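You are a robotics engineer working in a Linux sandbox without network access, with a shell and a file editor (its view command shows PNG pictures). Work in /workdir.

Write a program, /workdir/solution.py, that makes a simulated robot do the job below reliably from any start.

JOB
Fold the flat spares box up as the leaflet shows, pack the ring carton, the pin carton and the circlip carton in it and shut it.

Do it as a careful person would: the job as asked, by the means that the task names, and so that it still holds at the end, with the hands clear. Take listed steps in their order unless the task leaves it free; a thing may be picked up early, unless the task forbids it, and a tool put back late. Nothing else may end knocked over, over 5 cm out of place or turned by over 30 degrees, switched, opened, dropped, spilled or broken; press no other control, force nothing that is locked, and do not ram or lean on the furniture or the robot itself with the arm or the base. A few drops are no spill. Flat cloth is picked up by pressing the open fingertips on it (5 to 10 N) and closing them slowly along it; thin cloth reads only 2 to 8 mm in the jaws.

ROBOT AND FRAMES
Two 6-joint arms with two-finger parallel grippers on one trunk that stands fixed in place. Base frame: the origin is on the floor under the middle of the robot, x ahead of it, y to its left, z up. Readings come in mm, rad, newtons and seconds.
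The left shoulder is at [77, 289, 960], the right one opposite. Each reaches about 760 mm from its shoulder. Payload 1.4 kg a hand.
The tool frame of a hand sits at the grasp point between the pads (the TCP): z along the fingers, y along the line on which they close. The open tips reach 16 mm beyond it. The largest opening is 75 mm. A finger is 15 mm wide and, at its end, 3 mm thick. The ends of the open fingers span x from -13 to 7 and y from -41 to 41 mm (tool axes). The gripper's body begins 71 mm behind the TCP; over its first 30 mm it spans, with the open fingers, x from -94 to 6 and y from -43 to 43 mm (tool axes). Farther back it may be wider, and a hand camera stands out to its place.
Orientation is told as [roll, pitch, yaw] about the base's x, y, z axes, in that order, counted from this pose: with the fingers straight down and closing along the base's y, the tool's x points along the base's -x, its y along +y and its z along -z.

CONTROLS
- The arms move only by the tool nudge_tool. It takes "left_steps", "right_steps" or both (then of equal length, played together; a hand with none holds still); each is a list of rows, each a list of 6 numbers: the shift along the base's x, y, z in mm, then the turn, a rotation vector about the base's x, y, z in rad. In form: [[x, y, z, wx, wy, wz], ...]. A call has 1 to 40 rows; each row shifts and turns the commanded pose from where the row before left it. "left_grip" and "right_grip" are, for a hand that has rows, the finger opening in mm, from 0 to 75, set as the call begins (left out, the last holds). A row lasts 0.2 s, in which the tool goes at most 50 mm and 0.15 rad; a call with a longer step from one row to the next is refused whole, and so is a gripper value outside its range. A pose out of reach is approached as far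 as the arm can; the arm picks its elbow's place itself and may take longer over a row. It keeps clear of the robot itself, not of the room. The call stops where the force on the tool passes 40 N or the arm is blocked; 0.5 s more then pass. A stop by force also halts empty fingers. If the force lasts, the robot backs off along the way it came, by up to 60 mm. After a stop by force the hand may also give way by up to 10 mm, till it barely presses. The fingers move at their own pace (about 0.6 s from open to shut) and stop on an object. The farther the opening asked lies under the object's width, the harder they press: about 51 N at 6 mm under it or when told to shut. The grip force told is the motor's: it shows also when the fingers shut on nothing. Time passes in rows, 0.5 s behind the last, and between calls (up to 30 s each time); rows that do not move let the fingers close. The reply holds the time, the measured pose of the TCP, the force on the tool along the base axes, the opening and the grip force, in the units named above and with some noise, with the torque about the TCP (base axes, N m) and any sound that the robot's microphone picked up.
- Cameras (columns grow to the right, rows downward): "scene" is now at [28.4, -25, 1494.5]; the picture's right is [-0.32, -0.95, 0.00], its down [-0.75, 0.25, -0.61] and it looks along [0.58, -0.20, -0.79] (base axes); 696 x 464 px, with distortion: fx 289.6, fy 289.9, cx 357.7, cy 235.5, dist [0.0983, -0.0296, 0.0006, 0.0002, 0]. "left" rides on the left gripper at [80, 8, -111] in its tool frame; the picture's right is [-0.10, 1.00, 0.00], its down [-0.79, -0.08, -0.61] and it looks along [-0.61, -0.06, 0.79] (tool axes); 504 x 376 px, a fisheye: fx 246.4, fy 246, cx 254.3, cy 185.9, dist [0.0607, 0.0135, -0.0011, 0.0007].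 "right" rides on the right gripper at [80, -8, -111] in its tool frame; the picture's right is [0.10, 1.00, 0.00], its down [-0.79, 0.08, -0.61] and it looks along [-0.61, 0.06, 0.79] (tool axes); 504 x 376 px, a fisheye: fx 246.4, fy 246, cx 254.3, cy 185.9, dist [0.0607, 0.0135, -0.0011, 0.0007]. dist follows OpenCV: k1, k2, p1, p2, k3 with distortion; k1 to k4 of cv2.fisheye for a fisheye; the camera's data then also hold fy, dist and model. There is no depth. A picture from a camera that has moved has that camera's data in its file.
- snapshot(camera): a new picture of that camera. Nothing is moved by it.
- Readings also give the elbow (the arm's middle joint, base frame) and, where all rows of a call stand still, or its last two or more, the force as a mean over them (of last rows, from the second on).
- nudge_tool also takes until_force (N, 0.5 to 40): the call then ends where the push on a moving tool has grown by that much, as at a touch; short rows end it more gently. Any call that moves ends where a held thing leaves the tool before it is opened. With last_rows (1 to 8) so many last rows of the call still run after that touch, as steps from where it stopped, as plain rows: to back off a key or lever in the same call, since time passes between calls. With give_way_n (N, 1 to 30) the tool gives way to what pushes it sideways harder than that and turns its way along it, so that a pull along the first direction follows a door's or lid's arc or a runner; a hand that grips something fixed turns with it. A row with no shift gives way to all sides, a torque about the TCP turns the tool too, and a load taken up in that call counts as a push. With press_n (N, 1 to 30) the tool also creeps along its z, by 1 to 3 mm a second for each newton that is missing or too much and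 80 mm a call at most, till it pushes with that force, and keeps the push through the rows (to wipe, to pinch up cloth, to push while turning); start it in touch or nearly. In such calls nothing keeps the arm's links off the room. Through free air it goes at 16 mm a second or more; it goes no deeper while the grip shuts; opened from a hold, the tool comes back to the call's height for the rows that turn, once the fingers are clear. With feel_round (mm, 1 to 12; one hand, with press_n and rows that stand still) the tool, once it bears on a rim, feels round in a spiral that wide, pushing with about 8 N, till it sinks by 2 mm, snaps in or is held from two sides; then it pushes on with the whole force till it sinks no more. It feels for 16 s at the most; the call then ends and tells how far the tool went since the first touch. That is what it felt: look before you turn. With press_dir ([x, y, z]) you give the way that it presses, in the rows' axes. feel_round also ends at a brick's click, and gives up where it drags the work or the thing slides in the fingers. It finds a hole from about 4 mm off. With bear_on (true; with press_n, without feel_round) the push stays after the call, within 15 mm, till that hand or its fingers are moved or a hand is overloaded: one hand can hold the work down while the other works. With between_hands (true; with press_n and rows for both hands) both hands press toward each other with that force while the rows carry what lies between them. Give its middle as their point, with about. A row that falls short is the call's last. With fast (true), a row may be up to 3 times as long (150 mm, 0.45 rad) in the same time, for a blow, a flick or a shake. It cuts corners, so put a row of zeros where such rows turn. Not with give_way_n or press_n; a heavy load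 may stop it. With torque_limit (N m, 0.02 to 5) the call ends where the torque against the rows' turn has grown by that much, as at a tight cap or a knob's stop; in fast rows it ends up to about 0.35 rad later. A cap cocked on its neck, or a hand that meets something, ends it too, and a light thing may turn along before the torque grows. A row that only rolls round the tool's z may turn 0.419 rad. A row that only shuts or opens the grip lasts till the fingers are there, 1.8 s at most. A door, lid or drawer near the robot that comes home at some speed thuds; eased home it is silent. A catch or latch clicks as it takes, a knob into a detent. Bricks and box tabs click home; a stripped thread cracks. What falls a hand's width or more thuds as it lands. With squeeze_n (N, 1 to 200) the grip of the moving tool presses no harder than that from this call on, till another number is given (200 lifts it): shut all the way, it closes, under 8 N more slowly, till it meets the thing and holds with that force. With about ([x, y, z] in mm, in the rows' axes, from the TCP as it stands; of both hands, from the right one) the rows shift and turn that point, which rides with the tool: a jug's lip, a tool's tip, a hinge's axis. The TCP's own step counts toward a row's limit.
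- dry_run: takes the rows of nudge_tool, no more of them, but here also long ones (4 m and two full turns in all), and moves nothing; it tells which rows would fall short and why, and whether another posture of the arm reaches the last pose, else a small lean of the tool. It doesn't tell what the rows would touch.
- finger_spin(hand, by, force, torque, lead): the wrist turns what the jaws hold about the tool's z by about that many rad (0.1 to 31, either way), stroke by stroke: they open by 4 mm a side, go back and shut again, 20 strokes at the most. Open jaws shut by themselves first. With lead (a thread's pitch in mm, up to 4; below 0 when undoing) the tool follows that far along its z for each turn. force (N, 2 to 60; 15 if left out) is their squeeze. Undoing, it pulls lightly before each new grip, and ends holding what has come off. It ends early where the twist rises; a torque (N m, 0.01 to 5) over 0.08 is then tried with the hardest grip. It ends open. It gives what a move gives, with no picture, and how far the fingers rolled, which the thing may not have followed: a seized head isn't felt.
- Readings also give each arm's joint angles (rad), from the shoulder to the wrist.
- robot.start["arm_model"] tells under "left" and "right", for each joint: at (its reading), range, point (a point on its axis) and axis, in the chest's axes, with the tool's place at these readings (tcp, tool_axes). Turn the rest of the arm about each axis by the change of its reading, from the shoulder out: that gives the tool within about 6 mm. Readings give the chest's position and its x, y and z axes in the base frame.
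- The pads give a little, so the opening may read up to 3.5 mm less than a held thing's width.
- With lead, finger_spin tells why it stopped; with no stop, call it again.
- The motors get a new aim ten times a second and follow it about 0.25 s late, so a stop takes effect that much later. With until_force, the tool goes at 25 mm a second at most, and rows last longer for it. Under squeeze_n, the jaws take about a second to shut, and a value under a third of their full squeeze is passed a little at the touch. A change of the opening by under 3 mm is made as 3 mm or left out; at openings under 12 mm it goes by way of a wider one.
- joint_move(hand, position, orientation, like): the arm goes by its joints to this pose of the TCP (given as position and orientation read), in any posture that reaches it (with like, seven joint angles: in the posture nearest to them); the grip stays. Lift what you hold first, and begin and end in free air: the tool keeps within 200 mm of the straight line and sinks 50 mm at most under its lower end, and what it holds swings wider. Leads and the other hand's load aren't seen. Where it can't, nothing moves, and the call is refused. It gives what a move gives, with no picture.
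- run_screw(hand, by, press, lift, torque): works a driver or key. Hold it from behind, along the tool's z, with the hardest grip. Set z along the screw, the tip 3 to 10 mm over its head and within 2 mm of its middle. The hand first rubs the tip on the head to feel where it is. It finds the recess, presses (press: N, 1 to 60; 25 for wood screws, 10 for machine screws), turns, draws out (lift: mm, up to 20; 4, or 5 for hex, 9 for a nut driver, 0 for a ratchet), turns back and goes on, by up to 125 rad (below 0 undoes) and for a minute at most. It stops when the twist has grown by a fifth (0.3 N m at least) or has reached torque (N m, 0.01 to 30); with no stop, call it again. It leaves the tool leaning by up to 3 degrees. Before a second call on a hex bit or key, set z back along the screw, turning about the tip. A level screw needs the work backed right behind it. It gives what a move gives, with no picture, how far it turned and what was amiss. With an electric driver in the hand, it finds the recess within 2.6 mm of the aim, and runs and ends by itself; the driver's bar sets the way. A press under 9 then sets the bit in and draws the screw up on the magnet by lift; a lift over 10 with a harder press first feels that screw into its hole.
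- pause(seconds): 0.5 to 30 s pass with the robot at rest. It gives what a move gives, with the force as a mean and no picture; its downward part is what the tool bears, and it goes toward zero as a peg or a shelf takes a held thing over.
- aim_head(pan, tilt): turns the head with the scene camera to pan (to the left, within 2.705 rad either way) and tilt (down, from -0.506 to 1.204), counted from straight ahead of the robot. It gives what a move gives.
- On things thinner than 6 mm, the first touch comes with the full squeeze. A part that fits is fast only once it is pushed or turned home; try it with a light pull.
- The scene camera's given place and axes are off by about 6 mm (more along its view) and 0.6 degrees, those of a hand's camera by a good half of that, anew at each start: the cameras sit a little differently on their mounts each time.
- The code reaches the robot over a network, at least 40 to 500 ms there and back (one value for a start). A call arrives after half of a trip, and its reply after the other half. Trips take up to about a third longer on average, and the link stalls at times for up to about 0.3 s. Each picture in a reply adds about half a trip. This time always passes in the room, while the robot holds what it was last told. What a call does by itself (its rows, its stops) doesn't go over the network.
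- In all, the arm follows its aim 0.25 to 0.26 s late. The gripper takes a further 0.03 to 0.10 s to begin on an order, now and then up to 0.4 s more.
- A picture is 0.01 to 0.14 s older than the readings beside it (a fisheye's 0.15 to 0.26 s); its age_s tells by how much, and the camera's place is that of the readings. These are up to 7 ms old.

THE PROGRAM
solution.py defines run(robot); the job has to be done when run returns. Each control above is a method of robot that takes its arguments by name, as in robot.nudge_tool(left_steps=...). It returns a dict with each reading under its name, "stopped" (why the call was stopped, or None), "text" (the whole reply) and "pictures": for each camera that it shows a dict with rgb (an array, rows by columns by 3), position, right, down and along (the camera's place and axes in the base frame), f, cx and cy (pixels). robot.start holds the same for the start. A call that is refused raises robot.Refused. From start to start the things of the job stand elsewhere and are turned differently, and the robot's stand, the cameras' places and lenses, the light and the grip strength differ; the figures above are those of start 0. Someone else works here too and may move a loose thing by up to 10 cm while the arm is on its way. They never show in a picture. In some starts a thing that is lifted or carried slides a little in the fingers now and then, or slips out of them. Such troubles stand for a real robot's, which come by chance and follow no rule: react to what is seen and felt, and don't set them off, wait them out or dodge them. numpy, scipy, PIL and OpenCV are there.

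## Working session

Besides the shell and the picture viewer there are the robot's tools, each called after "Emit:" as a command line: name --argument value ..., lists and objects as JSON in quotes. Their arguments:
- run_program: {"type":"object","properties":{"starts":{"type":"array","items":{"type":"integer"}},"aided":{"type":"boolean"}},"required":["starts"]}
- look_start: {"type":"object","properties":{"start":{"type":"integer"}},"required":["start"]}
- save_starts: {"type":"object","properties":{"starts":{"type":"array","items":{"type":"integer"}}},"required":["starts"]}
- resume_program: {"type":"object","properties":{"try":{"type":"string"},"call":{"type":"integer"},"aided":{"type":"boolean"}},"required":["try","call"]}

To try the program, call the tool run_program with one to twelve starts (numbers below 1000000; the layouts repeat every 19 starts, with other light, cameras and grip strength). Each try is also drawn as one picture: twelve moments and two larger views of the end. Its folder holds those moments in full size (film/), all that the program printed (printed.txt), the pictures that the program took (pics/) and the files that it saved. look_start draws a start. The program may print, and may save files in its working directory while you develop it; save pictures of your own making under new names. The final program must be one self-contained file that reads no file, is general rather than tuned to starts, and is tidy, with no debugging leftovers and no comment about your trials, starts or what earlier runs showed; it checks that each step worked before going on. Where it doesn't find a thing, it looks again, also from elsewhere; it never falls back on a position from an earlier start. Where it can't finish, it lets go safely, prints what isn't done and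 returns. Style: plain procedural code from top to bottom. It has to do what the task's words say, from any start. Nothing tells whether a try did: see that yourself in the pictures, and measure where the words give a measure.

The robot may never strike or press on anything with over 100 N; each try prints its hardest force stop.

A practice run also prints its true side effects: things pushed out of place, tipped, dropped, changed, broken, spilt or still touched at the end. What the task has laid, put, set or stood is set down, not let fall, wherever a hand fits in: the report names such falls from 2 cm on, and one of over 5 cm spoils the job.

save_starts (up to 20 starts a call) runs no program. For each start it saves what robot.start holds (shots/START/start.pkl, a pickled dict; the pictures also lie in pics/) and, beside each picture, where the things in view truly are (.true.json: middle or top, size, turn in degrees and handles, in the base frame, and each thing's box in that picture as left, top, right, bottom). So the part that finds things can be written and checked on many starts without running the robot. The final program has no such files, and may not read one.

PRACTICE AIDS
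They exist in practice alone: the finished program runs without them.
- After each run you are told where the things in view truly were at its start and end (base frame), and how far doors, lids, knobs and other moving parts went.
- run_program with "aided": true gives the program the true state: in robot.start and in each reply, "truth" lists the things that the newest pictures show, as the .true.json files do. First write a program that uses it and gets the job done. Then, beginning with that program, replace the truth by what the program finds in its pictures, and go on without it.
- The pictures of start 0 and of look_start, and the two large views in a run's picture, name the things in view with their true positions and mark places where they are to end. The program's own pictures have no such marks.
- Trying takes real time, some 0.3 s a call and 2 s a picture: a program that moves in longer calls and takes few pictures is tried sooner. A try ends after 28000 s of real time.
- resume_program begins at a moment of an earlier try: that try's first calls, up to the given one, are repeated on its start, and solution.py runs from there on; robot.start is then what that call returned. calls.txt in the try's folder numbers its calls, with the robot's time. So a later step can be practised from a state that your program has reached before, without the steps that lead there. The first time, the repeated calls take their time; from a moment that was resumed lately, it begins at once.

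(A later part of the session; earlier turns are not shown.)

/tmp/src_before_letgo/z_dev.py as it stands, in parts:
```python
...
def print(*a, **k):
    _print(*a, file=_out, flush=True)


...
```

Emit:
run_program --starts '[412,413,414,415,416,417,418,419,420,421,422,423]' --aided false

```text
start 412: the program ran to its end; ended at 1325 s after 644 calls; force stops 0; side effects: none; picture: runs/133_start412/film.png
truly, at the start (base frame, mm): flat spares box middle [459.0, 157.0, 741.0], turned 20.0 degrees; ring carton middle [509.0, -105.0, 749.0], turned 111.0 degrees; flat spares box inside top [458.0, 159.0, 743.0], turned 20.0 degrees; pin carton middle [408.0, -192.0, 750.0], turned -41.0 degrees; circlip carton middle [630.0, -114.0, 749.0], turned -91.0 degrees; flat spares box left side middle [345.0, 117.0, 741.0], turned to 0.0 degrees (shut 90.0, open 0.0); flat spares box left back ear middle [314.0, 206.0, 741.0], turned to 0.0 degrees (shut 90.0, open 0.0); flat spares box left front ear middle [378.0, 25.0, 741.0], turned to -0.0 degrees (shut 90.0, open 0.0); flat spares box back wall middle [427.0, 247.0, 741.0], turned to -0.0 degrees (shut 90.0, open 0.0); flat spares box left lid wing middle [292.0, 299.0, 741.0], turned to 0.0 degrees (shut 90.0, open 0.0); flat spares box front wall middle [491.0, 67.0, 741.0], turned to -0.0 degrees (shut 90.0, open 0.0); flat spares box wall top middle [500.0, 41.0, 741.0], turned to -0.0 degrees (shut 90.0, open 0.0); flat spares box inner wall middle [509.0, 16.0, 741.0], turned to -0.0 degrees (shut 90.0, open 0.0); flat spares box lid middle [397.0, 333.0, 741.0], turned to -0.0 degrees (shut 90.0, open 0.0); flat spares box right side middle [573.0, 197.0, 741.0], turned to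 0.0 degrees (shut 90.0, open 0.0); flat spares box right back ear middle [541.0, 287.0, 741.0], turned to 0.0 degrees (shut 90.0, open 0.0)
truly, at the end (base frame, mm): flat spares box inside top [429.0, 36.0, 743.0], turned -2.0 degrees; flat spares box left back ear middle [361.0, 104.0, 766.0], turned to 89.5 degrees (shut 90.0, open 0.0); flat spares box back wall middle [431.0, 107.0, 766.0], turned to 87.5 degrees (shut 90.0, open 0.0); flat spares box left lid wing middle [336.0, 42.0, 768.0], turned to 87.8 degrees (shut 90.0, open 0.0); flat spares box lid middle [429.0, 41.0, 786.0], turned to 95.0 degrees (shut 90.0, open 0.0); flat spares box left side middle [332.0, 37.0, 766.0], turned to 89.7 degrees (shut 90.0, open 0.0)
truly, parts that move: flat spares box left side turns from 90 (shut) to 0 (open) degrees: 0 at the start, 0 to 132.3 on the way, 89.7 at the end; flat spares box left back ear turns from 90 (shut) to 0 (open) degrees: 0 at the start, 0 to 155.4 on the way, 89.5 at the end; flat spares box left front ear turns from 90 (shut) to 0 (open) degrees: -0 at the start, -0 to 124.6 on the way, 89.6 at the end; flat spares box back wall turns from 90 (shut) to 0 (open) degrees: -0 at the start, -0.3 to 90.6 on the way, 87.5 at the end; flat spares box left lid wing turns from 90 (shut) to 0 (open) degrees: 0 at the start, -0.3 to 150.1 on the way, 87.8 at the end; flat spares box front wall turns from 90 (shut) to 0 (open) degrees: -0 at the start, -0 to 98 on the way, 89.4 at the end; flat spares box wall top turns from 90 (shut) to 0 (open) degrees: -0 at the start, -0 to 97.9 on the way, 88.9 at the end; flat spares box inner wall turns from 90 (shut) to 0 (open) degrees: -0 at the start, -0 to 109.7 on the way, 90.3 at the end
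The box is folded, packed and shut.

start 413: the program ran to its end; ended at 1474 s after 645 calls; force stops 0; side effects: none; picture: runs/133_start413/film.png
truly, at the start (base frame, mm): flat spares box middle [301.0, 43.0, 741.0], turned 7.0 degrees; ring carton middle [238.0, -277.0, 749.0], turned -94.0 degrees; flat spares box inside top [301.0, 45.0, 743.0], turned 7.0 degrees; pin carton middle [200.0, -173.0, 750.0], turned 138.0 degrees; circlip carton middle [333.0, -280.0, 749.0], turned -172.0 degrees; flat spares box front wall middle [312.0, -52.0, 741.0], turned to -0.0 degrees (shut 90.0, open 0.0); flat spares box left side middle [181.0, 29.0, 741.0], turned to 0.0 degrees (shut 90.0, open 0.0); flat spares box wall top middle [315.0, -79.0, 741.0], turned to -0.0 degrees (shut 90.0, open 0.0); flat spares box back wall middle [290.0, 138.0, 741.0], turned to -0.0 degrees (shut 90.0, open 0.0); flat spares box left front ear middle [192.0, -68.0, 741.0], turned to -0.0 degrees (shut 90.0, open 0.0); flat spares box inner wall middle [318.0, -106.0, 741.0], turned to -0.0 degrees (shut 90.0, open 0.0); flat spares box left back ear middle [170.0, 124.0, 741.0], turned to 0.0 degrees (shut 90.0, open 0.0); flat spares box right side middle [421.0, 57.0, 741.0], turned to 0.0 degrees (shut 90.0, open 0.0); flat spares box right front ear middle [432.0, -40.0, 741.0], turned to -0.0 degrees (shut 90.0, open 0.0); flat spares box right back ear middle [410.0, 151.0, 741.0], turned to 0.0 degrees (shut 90.0, open 0.0); flat spares box lid middle [280.0, 228.0, 741.0], turned to -0.0 degrees (shut 90.0, open 0.0)
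truly, at the end (base frame, mm): flat spares box inside top [382.0, 28.0, 743.0], turned 23.0 degrees; flat spares box back wall middle [355.0, 94.0, 766.0], turned to 87.5 degrees (shut 90.0, open 0.0); flat spares box left front ear middle [348.0, -63.0, 766.0], turned to 89.6 degrees (shut 90.0, open 0.0); flat spares box lid middle [380.0, 33.0, 787.0], turned to 94.9 degrees (shut 90.0, open 0.0); flat spares box wall top middle [410.0, -36.0, 790.0], turned to 81.4 degrees (shut 90.0, open 0.0); leaflet middle [611.0, 130.0, 873.0], turned -87.0 degrees; flat spares box right side middle [472.0, 64.0, 766.0], turned to 89.7 degrees (shut 90.0, open 0.0)
truly, parts that move: flat spares box front wall turns from 90 (shut) to 0 (open) degrees: -0 at the start, -0 to 96.5 on the way, 89.5 at the end; flat spares box left side turns from 90 (shut) to 0 (open) degrees: 0 at the start, 0 to 135.6 on the way, 89.7 at the end; flat spares box wall top turns from 90 (shut) to 0 (open) degrees: -0 at the start, -0 to 98.6 on the way, 81.4 at the end; flat spares box back wall turns from 90 (shut) to 0 (open) degrees: -0 at the start, -0.7 to 90.6 on the way, 87.5 at the end; flat spares box left front ear turns from 90 (shut) to 0 (open) degrees: -0 at the start, -2.5 to 132.4 on the way, 89.6 at the end; flat spares box inner wall turns from 90 (shut) to 0 (open) degrees: -0 at the start, -1.4 to 108.1 on the way, 97.7 at the end; flat spares box left back ear turns from 90 (shut) to 0 (open) degrees: 0 at the start, -2.5 to 158 on the way, 92.6 at the end; flat spares box right side turns from 90 (shut) to 0 (open) degrees: 0 at the start, 0 to 134.7 on the way, 89.7 at the end
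The box is folded, packed and shut.

start 414: the program ran to its end; ended at 1541 s after 686 calls; force stops 1, the hardest at 40 N; side effects: none; picture: runs/133_start414/film.png
truly, at the start (base frame, mm): flat spares box middle [355.0, 105.0, 741.0], turned 15.0 degrees; ring carton middle [355.0, -171.0, 749.0], turned -72.0 degrees; flat spares box inside top [355.0, 107.0, 743.0], turned 15.0 degrees; pin carton middle [435.0, -197.0, 750.0], turned 33.0 degrees; circlip carton middle [459.0, -111.0, 749.0], turned -172.0 degrees; flat spares box left side middle [239.0, 74.0, 741.0], turned to 0.0 degrees (shut 90.0, open 0.0); flat spares box back wall middle [331.0, 198.0, 741.0], turned to -0.0 degrees (shut 90.0, open 0.0); flat spares box inner wall middle [394.0, -40.0, 741.0], turned to -0.0 degrees (shut 90.0, open 0.0); flat spares box left back ear middle [214.0, 166.0, 741.0], turned to 0.0 degrees (shut 90.0, open 0.0); flat spares box front wall middle [380.0, 13.0, 741.0], turned to -0.0 degrees (shut 90.0, open 0.0); flat spares box wall top middle [387.0, -14.0, 741.0], turned to -0.0 degrees (shut 90.0, open 0.0); flat spares box left front ear middle [264.0, -20.0, 741.0], turned to -0.0 degrees (shut 90.0, open 0.0); flat spares box right side middle [472.0, 136.0, 741.0], turned to 0.0 degrees (shut 90.0, open 0.0); flat spares box lid middle [307.0, 285.0, 741.0], turned to -0.0 degrees (shut 90.0, open 0.0); flat spares box right back ear middle [447.0, 228.0, 741.0], turned to 0.0 degrees (shut 90.0, open 0.0); flat spares box left lid wing middle [200.0, 260.0, 741.0], turned to 0.0 degrees (shut 90.0, open 0.0)
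truly, at the end (base frame, mm): flat spares box middle [410.0, 43.0, 741.0], turned 0.0 degrees; flat spares box inside top [410.0, 44.0, 743.0], turned 0.0 degrees; flat spares box left back ear middle [340.0, 111.0, 766.0], turned to 89.5 degrees (shut 90.0, open 0.0); flat spares box back wall middle [410.0, 115.0, 766.0], turned to 87.5 degrees (shut 90.0, open 0.0); leaflet middle [630.0, 273.0, 873.0], turned -90.0 degrees; flat spares box lid middle [410.0, 50.0, 787.0], turned to 94.9 degrees (shut 90.0, open 0.0); flat spares box left lid wing middle [318.0, 47.0, 768.0], turned to 88.7 degrees (shut 90.0, open 0.0); flat spares box left side middle [314.0, 42.0, 766.0], turned to 89.7 degrees (shut 90.0, open 0.0)
truly, parts that move: flat spares box left side turns from 90 (shut) to 0 (open) degrees: 0 at the start, 0 to 134.6 on the way, 89.7 at the end; flat spares box back wall turns from 90 (shut) to 0 (open) degrees: -0 at the start, -0.2 to 90.6 on the way, 87.5 at the end; flat spares box inner wall turns from 90 (shut) to 0 (open) degrees: -0 at the start, -1.3 to 109.9 on the way, 92.5 at the end; flat spares box left back ear turns from 90 (shut) to 0 (open) degrees: 0 at the start, -0.9 to 157.5 on the way, 89.5 at the end; flat spares box front wall turns from 90 (shut) to 0 (open) degrees: -0 at the start, -0 to 98.7 on the way, 89.4 at the end; flat spares box wall top turns from 90 (shut) to 0 (open) degrees: -0 at the start, -0 to 98.7 on the way, 86.6 at the end; flat spares box left front ear turns from 90 (shut) to 0 (open) degrees: -0 at the start, -0.9 to 128.9 on the way, 89.6 at the end; flat spares box right side turns from 90 (shut) to 0 (open) degrees: 0 at the start, 0 to 134.6 on the way, 89.1 at the end
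The box is folded, packed and shut.

start 415: the program ran to its end; ended at 1425 s after 623 calls; force stops 0; side effects: none; picture: runs/133_start415/film.png
truly, at the start (base frame, mm): flat spares box middle [359.0, 159.0, 741.0], turned 22.0 degrees; ring carton middle [342.0, -188.0, 749.0], turned 72.0 degrees; flat spares box inside top [358.0, 160.0, 743.0], turned 22.0 degrees; pin carton middle [454.0, -85.0, 750.0], turned 115.0 degrees; circlip carton middle [235.0, -62.0, 749.0], turned 9.0 degrees; flat spares box left side middle [246.0, 114.0, 741.0], turned to 0.0 degrees (shut 90.0, open 0.0); flat spares box front wall middle [394.0, 70.0, 741.0], turned to -0.0 degrees (shut 90.0, open 0.0); flat spares box left front ear middle [282.0, 24.0, 741.0], turned to -0.0 degrees (shut 90.0, open 0.0); flat spares box wall top middle [404.0, 44.0, 741.0], turned to -0.0 degrees (shut 90.0, open 0.0); flat spares box back wall middle [323.0, 248.0, 741.0], turned to -0.0 degrees (shut 90.0, open 0.0); flat spares box left back ear middle [212.0, 203.0, 741.0], turned to 0.0 degrees (shut 90.0, open 0.0); flat spares box inner wall middle [414.0, 19.0, 741.0], turned to -0.0 degrees (shut 90.0, open 0.0); flat spares box right side middle [471.0, 203.0, 741.0], turned to 0.0 degrees (shut 90.0, open 0.0); flat spares box right front ear middle [507.0, 112.0, 741.0], turned to -0.0 degrees (shut 90.0, open 0.0); flat spares box right back ear middle [436.0, 292.0, 741.0], turned to 0.0 degrees (shut 90.0, open 0.0); flat spares box lid middle [290.0, 332.0, 741.0], turned to -0.0 degrees (shut 90.0, open 0.0)
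truly, at the end (base frame, mm): flat spares box inside top [423.0, 48.0, 743.0], turned 2.0 degrees; flat spares box left back ear middle [351.0, 112.0, 766.0], turned to 89.4 degrees (shut 90.0, open 0.0); flat spares box back wall middle [420.0, 119.0, 766.0], turned to 87.5 degrees (shut 90.0, open 0.0); flat spares box left lid wing middle [330.0, 48.0, 768.0], turned to 87.8 degrees (shut 90.0, open 0.0); flat spares box lid middle [422.0, 54.0, 787.0], turned to 95.0 degrees (shut 90.0, open 0.0); flat spares box left side middle [326.0, 43.0, 766.0], turned to 89.7 degrees (shut 90.0, open 0.0); leaflet middle [671.0, 233.0, 873.0], turned -90.0 degrees
truly, parts that move: flat spares box left side turns from 90 (shut) to 0 (open) degrees: 0 at the start, 0 to 132.1 on the way, 89.7 at the end; flat spares box front wall turns from 90 (shut) to 0 (open) degrees: -0 at the start, -0 to 97.6 on the way, 89.5 at the end; flat spares box left front ear turns from 90 (shut) to 0 (open) degrees: -0 at the start, -0 to 129.4 on the way, 89.6 at the end; flat spares box wall top turns from 90 (shut) to 0 (open) degrees: -0 at the start, -0 to 95.1 on the way, 82.2 at the end; flat spares box back wall turns from 90 (shut) to 0 (open) degrees: -0 at the start, -0 to 90.5 on the way, 87.5 at the end; flat spares box left back ear turns from 90 (shut) to 0 (open) degrees: 0 at the start, 0 to 152 on the way, 89.4 at the end; flat spares box inner wall turns from 90 (shut) to 0 (open) degrees: -0 at the start, -0 to 108.1 on the way, 96.8 at the end; flat spares box right side turns from 90 (shut) to 0 (open) degrees: 0 at the start, 0 to 135.1 on the way, 88.8 at the end
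The box is folded, packed and shut.

start 416: the program ran to its end; ended at 1199 s after 605 calls; force stops 0; side effects: none; picture: runs/133_start416/film.png
truly, at the start (base frame, mm): flat spares box middle [427.0, 135.0, 741.0], turned 36.0 degrees; ring carton middle [315.0, -131.0, 749.0], turned -164.0 degrees; flat spares box inside top [426.0, 136.0, 743.0], turned 36.0 degrees; pin carton middle [535.0, -163.0, 750.0], turned -39.0 degrees; circlip carton middle [515.0, -101.0, 749.0], turned -160.0 degrees; flat spares box left back ear middle [274.0, 142.0, 741.0], turned to 0.0 degrees (shut 90.0, open 0.0); flat spares box left side middle [329.0, 65.0, 741.0], turned to 0.0 degrees (shut 90.0, open 0.0); flat spares box back wall middle [371.0, 213.0, 741.0], turned to -0.0 degrees (shut 90.0, open 0.0); flat spares box left lid wing middle [227.0, 224.0, 741.0], turned to 0.0 degrees (shut 90.0, open 0.0); flat spares box left front ear middle [386.0, -15.0, 741.0], turned to -0.0 degrees (shut 90.0, open 0.0); flat spares box lid middle [319.0, 286.0, 741.0], turned to -0.0 degrees (shut 90.0, open 0.0); flat spares box front wall middle [483.0, 57.0, 741.0], turned to -0.0 degrees (shut 90.0, open 0.0); flat spares box wall top middle [499.0, 35.0, 741.0], turned to -0.0 degrees (shut 90.0, open 0.0); flat spares box right back ear middle [469.0, 283.0, 741.0], turned to 0.0 degrees (shut 90.0, open 0.0); flat spares box inner wall middle [515.0, 13.0, 741.0], turned to -0.0 degrees (shut 90.0, open 0.0); flat spares box right side middle [525.0, 205.0, 741.0], turned to 0.0 degrees (shut 90.0, open 0.0)
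truly, at the end (base frame, mm): flat spares box middle [432.0, 46.0, 741.0], turned 1.0 degrees; flat spares box inside top [432.0, 47.0, 743.0], turned 1.0 degrees; flat spares box left back ear middle [362.0, 113.0, 766.0], turned to 89.4 degrees (shut 90.0, open 0.0); flat spares box back wall middle [431.0, 118.0, 766.0], turned to 87.5 degrees (shut 90.0, open 0.0); flat spares box left lid wing middle [339.0, 50.0, 769.0], turned to 88.4 degrees (shut 90.0, open 0.0); flat spares box lid middle [432.0, 53.0, 787.0], turned to 94.8 degrees (shut 90.0, open 0.0); flat spares box left side middle [335.0, 45.0, 766.0], turned to 89.7 degrees (shut 90.0, open 0.0)
truly, parts that move: flat spares box left back ear turns from 90 (shut) to 0 (open) degrees: 0 at the start, -4.8 to 152.3 on the way, 89.4 at the end; flat spares box left side turns from 90 (shut) to 0 (open) degrees: 0 at the start, 0 to 136.8 on the way, 89.7 at the end; flat spares box back wall turns from 90 (shut) to 0 (open) degrees: -0 at the start, -0.9 to 90.6 on the way, 87.5 at the end; flat spares box left lid wing turns from 90 (shut) to 0 (open) degrees: 0 at the start, -0.4 to 153.6 on the way, 88.4 at the end; flat spares box left front ear turns from 90 (shut) to 0 (open) degrees: -0 at the start, -4.8 to 124.1 on the way, 89.6 at the end; flat spares box lid turns from 90 (shut) to 0 (open) degrees: -0 at the start, -0 to 94.8 on the way, 94.8 at the end; flat spares box front wall turns from 90 (shut) to 0 (open) degrees: -0 at the start, -0.1 to 96.3 on the way, 89.5 at the end; flat spares box wall top turns from 90 (shut) to 0 (open) degrees: -0 at the start, -0 to 94.9 on the way, 79.3 at the end
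The box is folded, packed and shut.

start 417: the program ran to its end; ended at 1503 s after 689 calls; force stops 1, the hardest at 40 N; side effects: none; picture: runs/133_start417/film.png
truly, at the start (base frame, mm): flat spares box middle [338.0, 138.0, 741.0], turned 24.0 degrees; ring carton middle [473.0, -67.0, 749.0], turned -132.0 degrees; flat spares box inside top [338.0, 140.0, 743.0], turned 24.0 degrees; pin carton middle [530.0, -123.0, 750.0], turned 74.0 degrees; circlip carton middle [567.0, -29.0, 749.0], turned 55.0 degrees; flat spares box back wall middle [300.0, 226.0, 741.0], turned to -0.0 degrees (shut 90.0, open 0.0); flat spares box left side middle [228.0, 90.0, 741.0], turned to 0.0 degrees (shut 90.0, open 0.0); flat spares box left back ear middle [190.0, 177.0, 741.0], turned to 0.0 degrees (shut 90.0, open 0.0); flat spares box front wall middle [377.0, 51.0, 741.0], turned to -0.0 degrees (shut 90.0, open 0.0); flat spares box wall top middle [388.0, 26.0, 741.0], turned to -0.0 degrees (shut 90.0, open 0.0); flat spares box left front ear middle [267.0, 1.0, 741.0], turned to -0.0 degrees (shut 90.0, open 0.0); flat spares box right side middle [449.0, 187.0, 741.0], turned to 0.0 degrees (shut 90.0, open 0.0); flat spares box lid middle [263.0, 309.0, 741.0], turned to -0.0 degrees (shut 90.0, open 0.0); flat spares box right back ear middle [410.0, 274.0, 741.0], turned to 0.0 degrees (shut 90.0, open 0.0); flat spares box inner wall middle [399.0, 1.0, 741.0], turned to -0.0 degrees (shut 90.0, open 0.0); flat spares box left lid wing middle [161.0, 267.0, 741.0], turned to 0.0 degrees (shut 90.0, open 0.0)
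truly, at the end (base frame, mm): flat spares box inside top [428.0, 51.0, 743.0], turned 2.0 degrees; leaflet middle [532.0, 431.0, 873.0], turned -46.0 degrees; flat spares box left back ear middle [357.0, 115.0, 766.0], turned to 89.4 degrees (shut 90.0, open 0.0); flat spares box back wall middle [426.0, 122.0, 766.0], turned to 87.4 degrees (shut 90.0, open 0.0); flat spares box lid middle [428.0, 56.0, 788.0], turned to 93.5 degrees (shut 90.0, open 0.0); flat spares box left lid wing middle [336.0, 50.0, 770.0], turned to 87.8 degrees (shut 90.0, open 0.0); flat spares box left side middle [332.0, 46.0, 766.0], turned to 89.5 degrees (shut 90.0, open 0.0)
truly, parts that move: flat spares box back wall turns from 90 (shut) to 0 (open) degrees: -0 at the start, -0.8 to 90.5 on the way, 87.4 at the end; flat spares box left side turns from 90 (shut) to 0 (open) degrees: 0 at the start, 0 to 130 on the way, 89.5 at the end; flat spares box left back ear turns from 90 (shut) to 0 (open) degrees: 0 at the start, 0 to 147.1 on the way, 89.4 at the end; flat spares box front wall turns from 90 (shut) to 0 (open) degrees: -0 at the start, -0 to 95.9 on the way, 89.5 at the end; flat spares box wall top turns from 90 (shut) to 0 (open) degrees: -0 at the start, -0 to 97.6 on the way, 80.3 at the end; flat spares box left front ear turns from 90 (shut) to 0 (open) degrees: -0 at the start, -0 to 134.6 on the way, 89.6 at the end; flat spares box right side turns from 90 (shut) to 0 (open) degrees: 0 at the start, 0 to 134.5 on the way, 88.8 at the end; flat spares box lid turns from 90 (shut) to 0 (open) degrees: -0 at the start, -0 to 93.5 on the way, 93.5 at the end
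The box is folded, packed and shut.

start 418: the program ran to its end; ended at 1407 s after 676 calls; force stops 0; side effects: none; picture: runs/133_start418/film.png
truly, at the start (base frame, mm): flat spares box middle [484.0, 100.0, 741.0], turned -9.0 degrees; ring carton middle [482.0, -226.0, 749.0], turned -63.0 degrees; flat spares box inside top [484.0, 102.0, 743.0], turned -9.0 degrees; pin carton middle [589.0, -179.0, 750.0], turned -159.0 degrees; circlip carton middle [415.0, -128.0, 749.0], turned 177.0 degrees; flat spares box left front ear middle [350.0, 22.0, 741.0], turned to -0.0 degrees (shut 90.0, open 0.0); flat spares box left side middle [365.0, 118.0, 741.0], turned to 0.0 degrees (shut 90.0, open 0.0); flat spares box inner wall middle [462.0, -48.0, 741.0], turned to -0.0 degrees (shut 90.0, open 0.0); flat spares box wall top middle [466.0, -21.0, 741.0], turned to -0.0 degrees (shut 90.0, open 0.0); flat spares box front wall middle [470.0, 6.0, 741.0], turned to -0.0 degrees (shut 90.0, open 0.0); flat spares box left back ear middle [379.0, 212.0, 741.0], turned to 0.0 degrees (shut 90.0, open 0.0); flat spares box right front ear middle [589.0, -14.0, 741.0], turned to -0.0 degrees (shut 90.0, open 0.0); flat spares box back wall middle [498.0, 195.0, 741.0], turned to -0.0 degrees (shut 90.0, open 0.0); flat spares box left lid wing middle [403.0, 304.0, 741.0], turned to 0.0 degrees (shut 90.0, open 0.0); flat spares box lid middle [511.0, 285.0, 741.0], turned to -0.0 degrees (shut 90.0, open 0.0); flat spares box right side middle [603.0, 82.0, 741.0], turned to 0.0 degrees (shut 90.0, open 0.0)
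truly, at the end (base frame, mm): flat spares box inside top [450.0, 83.0, 743.0], turned 7.0 degrees; flat spares box left back ear middle [372.0, 140.0, 766.0], turned to 89.5 degrees (shut 90.0, open 0.0); flat spares box back wall middle [441.0, 153.0, 766.0], turned to 87.5 degrees (shut 90.0, open 0.0); flat spares box lid middle [449.0, 88.0, 786.0], turned to 95.3 degrees (shut 90.0, open 0.0); flat spares box left lid wing middle [358.0, 75.0, 768.0], turned to 88.4 degrees (shut 90.0, open 0.0); flat spares box left side middle [354.0, 69.0, 766.0], turned to 89.7 degrees (shut 90.0, open 0.0)
truly, parts that move: flat spares box left front ear turns from 90 (shut) to 0 (open) degrees: -0 at the start, -0 to 126.7 on the way, 89.6 at the end; flat spares box left side turns from 90 (shut) to 0 (open) degrees: 0 at the start, 0 to 133.8 on the way, 89.7 at the end; flat spares box inner wall turns from 90 (shut) to 0 (open) degrees: -0 at the start, -0 to 107.4 on the way, 89.5 at the end; flat spares box wall top turns from 90 (shut) to 0 (open) degrees: -0 at the start, -0 to 98.7 on the way, 89.7 at the end; flat spares box front wall turns from 90 (shut) to 0 (open) degrees: -0 at the start, -0.1 to 97.8 on the way, 89.4 at the end; flat spares box left back ear turns from 90 (shut) to 0 (open) degrees: 0 at the start, 0 to 154.8 on the way, 89.5 at the end; flat spares box right front ear turns from 90 (shut) to 0 (open) degrees: -0 at the start, -0 to 134.2 on the way, 89.6 at the end; flat spares box back wall turns from 90 (shut) to 0 (open) degrees: -0 at the start, -1.1 to 90.5 on the way, 87.5 at the end
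The box is folded, packed and shut.

start 419: the program ran to its end; ended at 1506 s after 702 calls; force stops 0; side effects: none; picture: runs/133_start419/film.png
truly, at the start (base frame, mm): flat spares box middle [490.0, 120.0, 741.0], turned 4.0 degrees; ring carton middle [612.0, -178.0, 749.0], turned -52.0 degrees; flat spares box inside top [490.0, 122.0, 743.0], turned 4.0 degrees; pin carton middle [485.0, -88.0, 750.0], turned 15.0 degrees; circlip carton middle [445.0, -173.0, 749.0], turned -140.0 degrees; flat spares box left side middle [370.0, 112.0, 741.0], turned to 0.0 degrees (shut 90.0, open 0.0); flat spares box left back ear middle [364.0, 207.0, 741.0], turned to 0.0 degrees (shut 90.0, open 0.0); flat spares box left front ear middle [376.0, 15.0, 741.0], turned to -0.0 degrees (shut 90.0, open 0.0); flat spares box left lid wing middle [368.0, 302.0, 741.0], turned to 0.0 degrees (shut 90.0, open 0.0); flat spares box back wall middle [484.0, 216.0, 741.0], turned to -0.0 degrees (shut 90.0, open 0.0); flat spares box front wall middle [497.0, 25.0, 741.0], turned to -0.0 degrees (shut 90.0, open 0.0); flat spares box wall top middle [498.0, -3.0, 741.0], turned to -0.0 degrees (shut 90.0, open 0.0); flat spares box inner wall middle [500.0, -30.0, 741.0], turned to -0.0 degrees (shut 90.0, open 0.0); flat spares box lid middle [478.0, 306.0, 741.0], turned to 0.0 degrees (shut 90.0, open 0.0); flat spares box right side middle [611.0, 128.0, 741.0], turned to 0.0 degrees (shut 90.0, open 0.0); flat spares box right back ear middle [604.0, 223.0, 741.0], turned to 0.0 degrees (shut 90.0, open 0.0)
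truly, at the end (base frame, mm): flat spares box inside top [443.0, 53.0, 743.0], turned 0.0 degrees; flat spares box left back ear middle [373.0, 120.0, 766.0], turned to 89.4 degrees (shut 90.0, open 0.0); flat spares box back wall middle [443.0, 124.0, 766.0], turned to 87.4 degrees (shut 90.0, open 0.0); flat spares box left lid wing middle [350.0, 56.0, 770.0], turned to 87.8 degrees (shut 90.0, open 0.0); flat spares box left side middle [346.0, 52.0, 766.0], turned to 89.6 degrees (shut 90.0, open 0.0); flat spares box lid middle [443.0, 59.0, 788.0], turned to 93.6 degrees (shut 90.0, open 0.0)
truly, parts that move: flat spares box left side turns from 90 (shut) to 0 (open) degrees: 0 at the start, 0 to 134.2 on the way, 89.6 at the end; flat spares box left back ear turns from 90 (shut) to 0 (open) degrees: 0 at the start, -0.2 to 153.6 on the way, 89.4 at the end; flat spares box left front ear turns from 90 (shut) to 0 (open) degrees: -0 at the start, -0.2 to 126.8 on the way, 89.6 at the end; flat spares box left lid wing turns from 90 (shut) to 0 (open) degrees: 0 at the start, -0.2 to 152.2 on the way, 87.8 at the end; flat spares box back wall turns from 90 (shut) to 0 (open) degrees: -0 at the start, -0.5 to 90.5 on the way, 87.4 at the end; flat spares box front wall turns from 90 (shut) to 0 (open) degrees: -0 at the start, -0 to 98.2 on the way, 89.4 at the end; flat spares box wall top turns from 90 (shut) to 0 (open) degrees: -0 at the start, -0 to 98.5 on the way, 89.1 at the end; flat spares box inner wall turns from 90 (shut) to 0 (open) degrees: -0 at the start, -1.3 to 109.9 on the way, 90 at the end
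The box is folded, packed and shut.

start 420: the program ran to its end; ended at 1418 s after 676 calls; force stops 0; side effects: none; picture: runs/133_start420/film.png
truly, at the start (base frame, mm): flat spares box middle [437.0, 122.0, 741.0], turned 14.0 degrees; ring carton middle [409.0, -154.0, 749.0], turned -121.0 degrees; flat spares box inside top [437.0, 124.0, 743.0], turned 14.0 degrees; pin carton middle [487.0, -105.0, 750.0], turned 123.0 degrees; circlip carton middle [289.0, -77.0, 749.0], turned 168.0 degrees; flat spares box left back ear middle [297.0, 184.0, 741.0], turned to 0.0 degrees (shut 90.0, open 0.0); flat spares box left side middle [320.0, 92.0, 741.0], turned to 0.0 degrees (shut 90.0, open 0.0); flat spares box left lid wing middle [283.0, 278.0, 741.0], turned to 0.0 degrees (shut 90.0, open 0.0); flat spares box back wall middle [413.0, 215.0, 741.0], turned to -0.0 degrees (shut 90.0, open 0.0); flat spares box left front ear middle [344.0, -2.0, 741.0], turned to -0.0 degrees (shut 90.0, open 0.0); flat spares box lid middle [391.0, 302.0, 741.0], turned to -0.0 degrees (shut 90.0, open 0.0); flat spares box front wall middle [461.0, 29.0, 741.0], turned to -0.0 degrees (shut 90.0, open 0.0); flat spares box wall top middle [468.0, 3.0, 741.0], turned to -0.0 degrees (shut 90.0, open 0.0); flat spares box inner wall middle [474.0, -23.0, 741.0], turned to -0.0 degrees (shut 90.0, open 0.0); flat spares box lid flap middle [369.0, 386.0, 741.0], turned to 0.0 degrees (shut 90.0, open 0.0); flat spares box right back ear middle [530.0, 244.0, 741.0], turned to 0.0 degrees (shut 90.0, open 0.0)
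truly, at the end (base frame, mm): flat spares box inside top [420.0, 52.0, 743.0], turned 3.0 degrees; flat spares box left back ear middle [347.0, 114.0, 766.0], turned to 89.5 degrees (shut 90.0, open 0.0); flat spares box back wall middle [416.0, 122.0, 766.0], turned to 87.6 degrees (shut 90.0, open 0.0); flat spares box lid middle [420.0, 57.0, 786.0], turned to 95.0 degrees (shut 90.0, open 0.0); flat spares box left lid wing middle [327.0, 50.0, 768.0], turned to 87.8 degrees (shut 90.0, open 0.0); flat spares box left side middle [324.0, 45.0, 766.0], turned to 89.7 degrees (shut 90.0, open 0.0); flat spares box wall top middle [424.0, -19.0, 790.0], turned to 89.6 degrees (shut 90.0, open 0.0)
truly, parts that move: flat spares box left back ear turns from 90 (shut) to 0 (open) degrees: 0 at the start, -1.2 to 155 on the way, 89.5 at the end; flat spares box left side turns from 90 (shut) to 0 (open) degrees: 0 at the start, 0 to 134.8 on the way, 89.7 at the end; flat spares box left lid wing turns from 90 (shut) to 0 (open) degrees: 0 at the start, 0 to 151.9 on the way, 87.8 at the end; flat spares box back wall turns from 90 (shut) to 0 (open) degrees: -0 at the start, -0.6 to 90.6 on the way, 87.6 at the end; flat spares box left front ear turns from 90 (shut) to 0 (open) degrees: -0 at the start, -1.2 to 143.3 on the way, 89.6 at the end; flat spares box lid turns from 90 (shut) to 0 (open) degrees: -0 at the start, -0 to 95 on the way, 95 at the end; flat spares box front wall turns from 90 (shut) to 0 (open) degrees: -0 at the start, -0 to 103.3 on the way, 89.4 at the end; flat spares box wall top turns from 90 (shut) to 0 (open) degrees: -0 at the start, -0 to 99.1 on the way, 89.6 at the end
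The box is folded, packed and shut.

start 421: the program ran to its end; ended at 1491 s after 666 calls; force stops 0; side effects: none; picture: runs/133_start421/film.png
truly, at the start (base frame, mm): flat spares box middle [465.0, 247.0, 741.0], turned -160.0 degrees; ring carton middle [431.0, -119.0, 749.0], turned -96.0 degrees; flat spares box inside top [466.0, 245.0, 743.0], turned -160.0 degrees; pin carton middle [531.0, -169.0, 750.0], turned 56.0 degrees; circlip carton middle [362.0, -14.0, 749.0], turned 164.0 degrees; flat spares box right side middle [352.0, 205.0, 741.0], turned to 0.0 degrees (shut 90.0, open 0.0); flat spares box right front ear middle [318.0, 297.0, 741.0], turned to -0.0 degrees (shut 90.0, open 0.0); flat spares box right back ear middle [385.0, 116.0, 741.0], turned to 0.0 degrees (shut 90.0, open 0.0); flat spares box front wall middle [432.0, 337.0, 741.0], turned to -0.0 degrees (shut 90.0, open 0.0); flat spares box wall top middle [422.0, 363.0, 741.0], turned to -0.0 degrees (shut 90.0, open 0.0); flat spares box inner wall middle [413.0, 388.0, 741.0], turned to 0.0 degrees (shut 90.0, open 0.0); flat spares box back wall middle [498.0, 157.0, 741.0], turned to -0.0 degrees (shut 90.0, open 0.0); flat spares box right lid wing middle [427.0, 31.0, 741.0], turned to 0.0 degrees (shut 90.0, open 0.0); flat spares box left side middle [578.0, 289.0, 741.0], turned to 0.0 degrees (shut 90.0, open 0.0); flat spares box left front ear middle [544.0, 380.0, 741.0], turned to -0.0 degrees (shut 90.0, open 0.0); flat spares box lid middle [530.0, 72.0, 741.0], turned to 0.0 degrees (shut 90.0, open 0.0)
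truly, at the end (base frame, mm): flat spares box inside top [429.0, 35.0, 743.0], turned 0.0 degrees; flat spares box left back ear middle [359.0, 101.0, 766.0], turned to 91.1 degrees (shut 90.0, open 0.0); flat spares box back wall middle [429.0, 105.0, 766.0], turned to 88.6 degrees (shut 90.0, open 0.0); flat spares box left lid wing middle [336.0, 37.0, 769.0], turned to 87.8 degrees (shut 90.0, open 0.0); flat spares box lid middle [429.0, 39.0, 787.0], turned to 93.4 degrees (shut 90.0, open 0.0); flat spares box left side middle [332.0, 33.0, 766.0], turned to 89.5 degrees (shut 90.0, open 0.0); flat spares box wall top middle [429.0, -35.0, 790.0], turned to 79.6 degrees (shut 90.0, open 0.0)
truly, parts that move: flat spares box right side turns from 90 (shut) to 0 (open) degrees: 0 at the start, 0 to 135.3 on the way, 88.7 at the end; flat spares box right front ear turns from 90 (shut) to 0 (open) degrees: -0 at the start, -1.9 to 131 on the way, 89.6 at the end; flat spares box right back ear turns from 90 (shut) to 0 (open) degrees: 0 at the start, -1.9 to 153.6 on the way, 90.6 at the end; flat spares box front wall turns from 90 (shut) to 0 (open) degrees: -0 at the start, -0 to 96.8 on the way, 89.5 at the end; flat spares box wall top turns from 90 (shut) to 0 (open) degrees: -0 at the start, -0 to 94.6 on the way, 79.6 at the end; flat spares box inner wall turns from 90 (shut) to 0 (open) degrees: 0 at the start, -1.2 to 108.4 on the way, 99.5 at the end; flat spares box back wall turns from 90 (shut) to 0 (open) degrees: -0 at the start, -1 to 90.6 on the way, 88.6 at the end; flat spares box right lid wing turns from 90 (shut) to 0 (open) degrees: 0 at the start, -1.2 to 155.8 on the way, 89.8 at the end
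The box is folded, packed and shut.

start 422: the program ran to its end; ended at 1483 s after 649 calls; force stops 0; side effects: none; picture: runs/133_start422/film.png
truly, at the start (base frame, mm): flat spares box middle [372.0, 136.0, 741.0], turned 2.0 degrees; ring carton middle [448.0, -132.0, 749.0], turned 167.0 degrees; flat spares box inside top [372.0, 137.0, 743.0], turned 2.0 degrees; pin carton middle [535.0, -189.0, 750.0], turned -83.0 degrees; circlip carton middle [525.0, -75.0, 749.0], turned -74.0 degrees; flat spares box left front ear middle [255.0, 34.0, 741.0], turned to -0.0 degrees (shut 90.0, open 0.0); flat spares box left side middle [251.0, 132.0, 741.0], turned to 0.0 degrees (shut 90.0, open 0.0); flat spares box inner wall middle [377.0, -14.0, 741.0], turned to -0.0 degrees (shut 90.0, open 0.0); flat spares box front wall middle [375.0, 40.0, 741.0], turned to -0.0 degrees (shut 90.0, open 0.0); flat spares box wall top middle [376.0, 13.0, 741.0], turned to -0.0 degrees (shut 90.0, open 0.0); flat spares box left back ear middle [248.0, 227.0, 741.0], turned to 0.0 degrees (shut 90.0, open 0.0); flat spares box back wall middle [369.0, 231.0, 741.0], turned to -0.0 degrees (shut 90.0, open 0.0); flat spares box right front ear middle [496.0, 42.0, 741.0], turned to -0.0 degrees (shut 90.0, open 0.0); flat spares box right side middle [492.0, 140.0, 741.0], turned to 0.0 degrees (shut 90.0, open 0.0); flat spares box left lid wing middle [255.0, 321.0, 741.0], turned to 0.0 degrees (shut 90.0, open 0.0); flat spares box lid middle [365.0, 322.0, 741.0], turned to -0.0 degrees (shut 90.0, open 0.0)
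truly, at the end (base frame, mm): flat spares box middle [422.0, 47.0, 741.0], turned 3.0 degrees; flat spares box inside top [422.0, 49.0, 743.0], turned 3.0 degrees; flat spares box left back ear middle [349.0, 112.0, 766.0], turned to 89.4 degrees (shut 90.0, open 0.0); flat spares box back wall middle [418.0, 119.0, 766.0], turned to 87.5 degrees (shut 90.0, open 0.0); flat spares box lid middle [422.0, 54.0, 787.0], turned to 94.8 degrees (shut 90.0, open 0.0); flat spares box left lid wing middle [329.0, 47.0, 769.0], turned to 88.0 degrees (shut 90.0, open 0.0); flat spares box left side middle [325.0, 42.0, 766.0], turned to 89.7 degrees (shut 90.0, open 0.0); flat spares box wall top middle [425.0, -22.0, 790.0], turned to 89.3 degrees (shut 90.0, open 0.0)
truly, parts that move: flat spares box left front ear turns from 90 (shut) to 0 (open) degrees: -0 at the start, -0.4 to 130.3 on the way, 89.6 at the end; flat spares box left side turns from 90 (shut) to 0 (open) degrees: 0 at the start, 0 to 134.3 on the way, 89.7 at the end; flat spares box inner wall turns from 90 (shut) to 0 (open) degrees: -0 at the start, -0 to 108.3 on the way, 89.8 at the end; flat spares box front wall turns from 90 (shut) to 0 (open) degrees: -0 at the start, -0 to 97.5 on the way, 89.4 at the end; flat spares box wall top turns from 90 (shut) to 0 (open) degrees: -0 at the start, -0 to 98 on the way, 89.3 at the end; flat spares box left back ear turns from 90 (shut) to 0 (open) degrees: 0 at the start, -0.4 to 153.3 on the way, 89.4 at the end; flat spares box back wall turns from 90 (shut) to 0 (open) degrees: -0 at the start, -0.5 to 90.5 on the way, 87.5 at the end; flat spares box right front ear turns from 90 (shut) to 0 (open) degrees: -0 at the start, -0.8 to 130.7 on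 the way, 89.6 at the end
The box is folded, packed and shut.

start 423: the program ran to its end; ended at 1607 s after 751 calls; force stops 0; side effects: none; picture: runs/133_start423/film.png
truly, at the start (base frame, mm): flat spares box middle [367.0, 73.0, 741.0], turned 40.0 degrees; ring carton middle [548.0, -103.0, 749.0], turned 148.0 degrees; flat spares box inside top [366.0, 74.0, 743.0], turned 40.0 degrees; pin carton middle [608.0, 44.0, 750.0], turned 177.0 degrees; circlip carton middle [419.0, -175.0, 749.0], turned 180.0 degrees; flat spares box left front ear middle [338.0, -79.0, 741.0], turned to -0.0 degrees (shut 90.0, open 0.0); flat spares box back wall middle [306.0, 146.0, 741.0], turned to -0.0 degrees (shut 90.0, open 0.0); flat spares box left back ear middle [214.0, 68.0, 741.0], turned to 0.0 degrees (shut 90.0, open 0.0); flat spares box inner wall middle [464.0, -42.0, 741.0], turned to 0.0 degrees (shut 90.0, open 0.0); flat spares box left side middle [275.0, -5.0, 741.0], turned to 0.0 degrees (shut 90.0, open 0.0); flat spares box lid middle [247.0, 215.0, 741.0], turned to 0.0 degrees (shut 90.0, open 0.0); flat spares box wall top middle [447.0, -21.0, 741.0], turned to -0.0 degrees (shut 90.0, open 0.0); flat spares box front wall middle [429.0, 0.0, 741.0], turned to -0.0 degrees (shut 90.0, open 0.0); flat spares box right back ear middle [398.0, 223.0, 741.0], turned to 0.0 degrees (shut 90.0, open 0.0); flat spares box right side middle [460.0, 151.0, 741.0], turned to 0.0 degrees (shut 90.0, open 0.0); flat spares box left lid wing middle [161.0, 147.0, 741.0], turned to 0.0 degrees (shut 90.0, open 0.0)
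truly, at the end (base frame, mm): flat spares box middle [453.0, 43.0, 741.0], turned 26.0 degrees; flat spares box inside top [453.0, 45.0, 743.0], turned 26.0 degrees; leaflet middle [443.0, 395.0, 873.0], turned -34.0 degrees; flat spares box back wall middle [422.0, 109.0, 766.0], turned to 87.5 degrees (shut 90.0, open 0.0); flat spares box lid middle [450.0, 50.0, 787.0], turned to 94.5 degrees (shut 90.0, open 0.0); flat spares box left front ear middle [422.0, -48.0, 766.0], turned to 89.6 degrees (shut 90.0, open 0.0)
truly, parts that move: flat spares box left front ear turns from 90 (shut) to 0 (open) degrees: -0 at the start, -1.8 to 131.6 on the way, 89.6 at the end; flat spares box back wall turns from 90 (shut) to 0 (open) degrees: -0 at the start, -0.9 to 90.6 on the way, 87.5 at the end; flat spares box left back ear turns from 90 (shut) to 0 (open) degrees: 0 at the start, -1.8 to 151.3 on the way, 89.4 at the end; flat spares box inner wall turns from 90 (shut) to 0 (open) degrees: 0 at the start, 0 to 109.6 on the way, 88.9 at the end; flat spares box left side turns from 90 (shut) to 0 (open) degrees: 0 at the start, 0 to 135.2 on the way, 89.7 at the end; flat spares box lid turns from 90 (shut) to 0 (open) degrees: 0 at the start, 0 to 94.5 on the way, 94.5 at the end; flat spares box wall top turns from 90 (shut) to 0 (open) degrees: -0 at the start, -0 to 98.1 on the way, 90.3 at the end; flat spares box front wall turns from 90 (shut) to 0 (open) degrees: -0 at the start, -0.2 to 97.9 on the way, 89.4 at the end
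The box is folded, packed and shut.
```

```bash
cd /workdir && cmp solution.py /tmp/final_c.py && ls runs/133_start412 runs/133_start412/film && ls runs/133_start412/pics | tail -30 | tr '\n' ' ' && ls /tmp/*.py | tr '\n' ' '; tail -5 runs/133_start412/calls.txt | cut -c1-200; for s in 414 417; do grep -n -i "stop" runs/133_start$s/calls.txt | cut -c1-220 | head; done
```

```text
runs/133_start412:
calls.txt
film
film.png
pics
printed.txt
solution.py

runs/133_start412/film:
00_0s.png
01_79s.png
02_150s.png
03_230s.png
04_404s.png
05_563s.png
06_713s.png
07_887s.png
08_1048s.png
09_1107s.png
10_1266s.png
11_1325s.png
587_right.json 587_right.png 598_right.json 598_right.png 601_right.json 601_right.png 613_right.json 613_right.png 624_right.json 624_right.png 627_left.json 627_left.png 635_left.json 635_left.png 638_right.json 638_right.png 644_left.json 644_left.png 657_right.json 657_right.png 658_left.json 658_left.png 659_scene.json 659_scene.png 687_scene.json 687_scene.png 688_left.json 688_left.png 689_right.json 689_right.png /tmp/a.py /tmp/aimfit.py /tmp/aimfit2.py /tmp/b243.py /tmp/d1.py /tmp/d2.py /tmp/e.py /tmp/e1.py /tmp/e2.py /tmp/e3.py /tmp/e4.py /tmp/e5.py /tmp/ed.py /tmp/final_a.py /tmp/final_b.py /tmp/final_c.py /tmp/fit_shelf.py /tmp/k_walls_old.py /tmp/k_walls_v52.py /tmp/keep.py /tmp/lf.py /tmp/lf2.py /tmp/lf3.py /tmp/lf4.py /tmp/lf5.py /tmp/lf6.py /tmp/lg.py /tmp/m2.py /tmp/map.py /tmp/maps_bg.py /tmp/new2_all.py /tmp/new_all.py /tmp/off_maps.py /tmp/old_all.py /tmp/oor.py /tmp/ov.py /tmp/pk.py /tmp/pre.py /tmp/pre2.py /tmp/r1.py /tmp/r2.py /tmp/r3.py /tmp/r4.py /tmp/replan.py /tmp/s1.py /tmp/s2.py /tmp/scan1.py /tmp/scoop_test.py /tmp/scoop_test2.py /tmp/sol_118.py /tmp/sol_maps.py /tmp/t.py /tmp/t1.py /tmp/t2.py /tmp/t3.py /tmp/t4.py /tmp/t5.py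 /tmp/v1.py /tmp/v2.py /tmp/v3.py /tmp/v4.py /tmp/v5.py /tmp/v6.py /tmp/v7.py /tmp/z2.py 640 1323.8 s nudge_tool
641 1324.9 s aim_head
642 1324.9 s snapshot
643 1325.0 s snapshot
644 1325.1 s snapshot
```

```bash
cd /workdir && cat > /tmp/mont.py <<'EOF'
import sys,glob,os,re
from PIL import Image,ImageDraw
runs=sorted(glob.glob('/workdir/runs/'+sys.argv[1]))
W,H=348,232
end=Image.new('RGB',(W*4,H*3)); 
for i,d in enumerate(runs):
    f=sorted(glob.glob(d+'/pics/*_scene.png'))[-1]
    im=Image.open(f).crop((174,90,522,322)); ImageDraw.Draw(im).text((3,3),d[-3:],fill='yellow')
    end.paste(im,(i%4*W,i//4*H))
end.save('/tmp/ends.png')
# hand pictures just before shutting: the one that shows most of all three carton colours
import numpy as np
pk=Image.new('RGB',(378*4,282*3))
for i,d in enumerate(runs):
    fs=[f for f in sorted(glob.glob(d+'/pics/*.png')) if 'scene' not in f][-16:]
    def score(f):
        a=np.asarray(Image.open(f).convert('RGB')).astype(float)+8; r,g,b=a[...,0],a[...,1],a[...,2]
        return min((b>1.6*r).sum(),(r>2.3*g).sum(),((g>1.45*r)&(g>1.2*b)).sum())
    sc=[score(f) for f in fs]; k=max(j for j,s in enumerate(sc) if s>=0.45*max(sc))
    im=Image.open(fs[k]).resize((378,282)); ImageDraw.Draw(im).text((3,3),d[-3:]+' '+os.path.basename(fs[k]),fill='yellow')
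    pk.paste(im,(i%4*378,i//4*282))
pk.save('/tmp/packed.png')
EOF
python3 /tmp/mont.py '133_*'
```

```text
(no output)
```

View /tmp/ends.png

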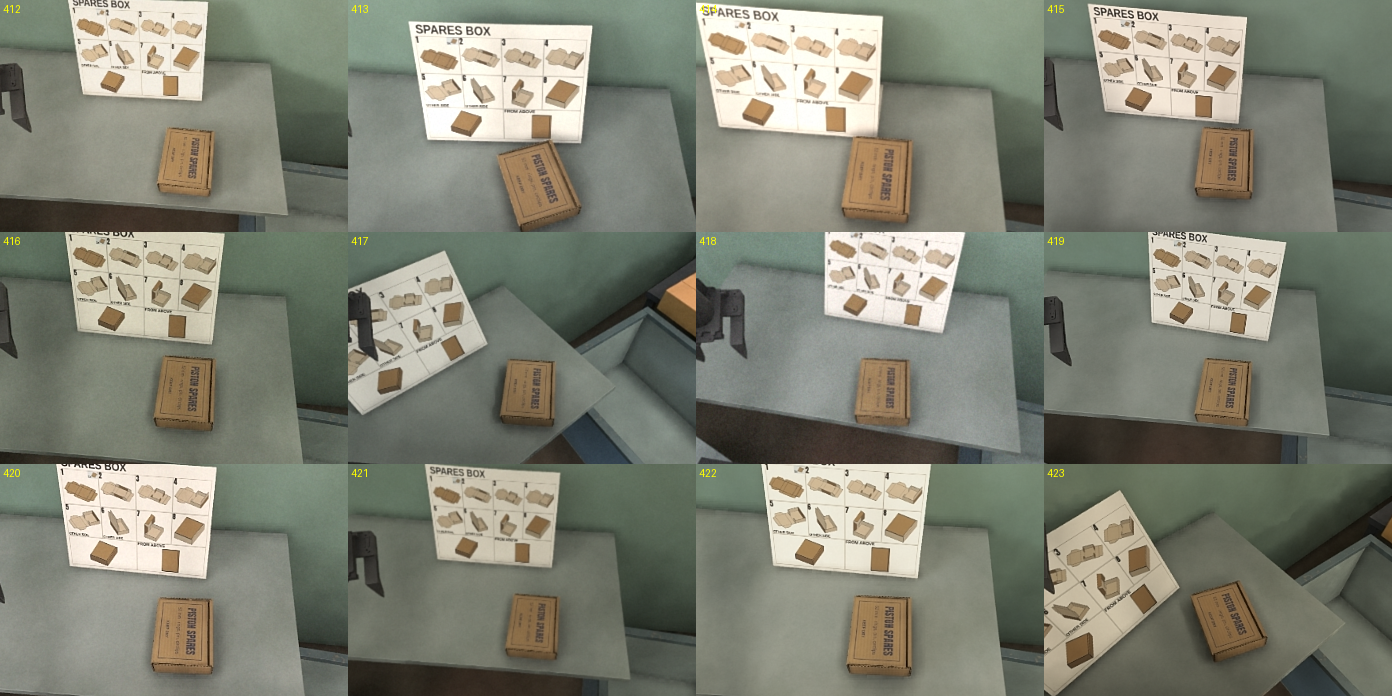

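View /tmp/packed.png

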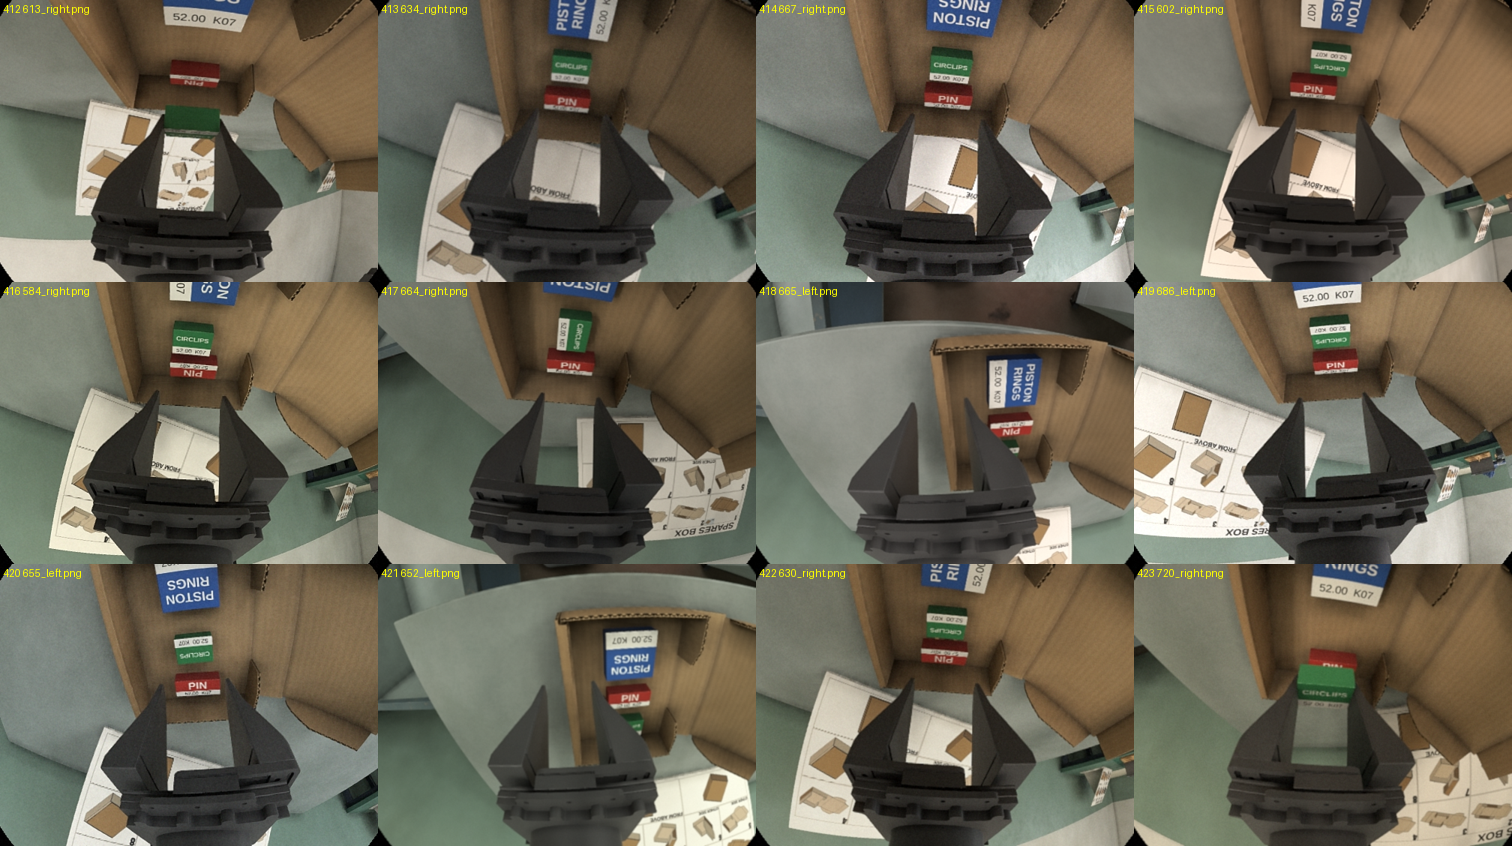

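```bash
cd /workdir && python3 - <<'EOF'
import glob
from PIL import Image
out=Image.new('RGB',(1008,376))
for i,(r,n) in enumerate((('412',613),('423',720))):
    fs=[f for f in sorted(glob.glob(f'runs/133_start{r}/pics/*.png')) if int(f.split('/')[-1][:3])>n]
    print(fs[0]); out.paste(Image.open(fs[0]),(504*i,0))
out.save('/tmp/two.png')
EOF
```

```text
runs/133_start412/pics/624_right.png
runs/133_start423/pics/732_right.png
```

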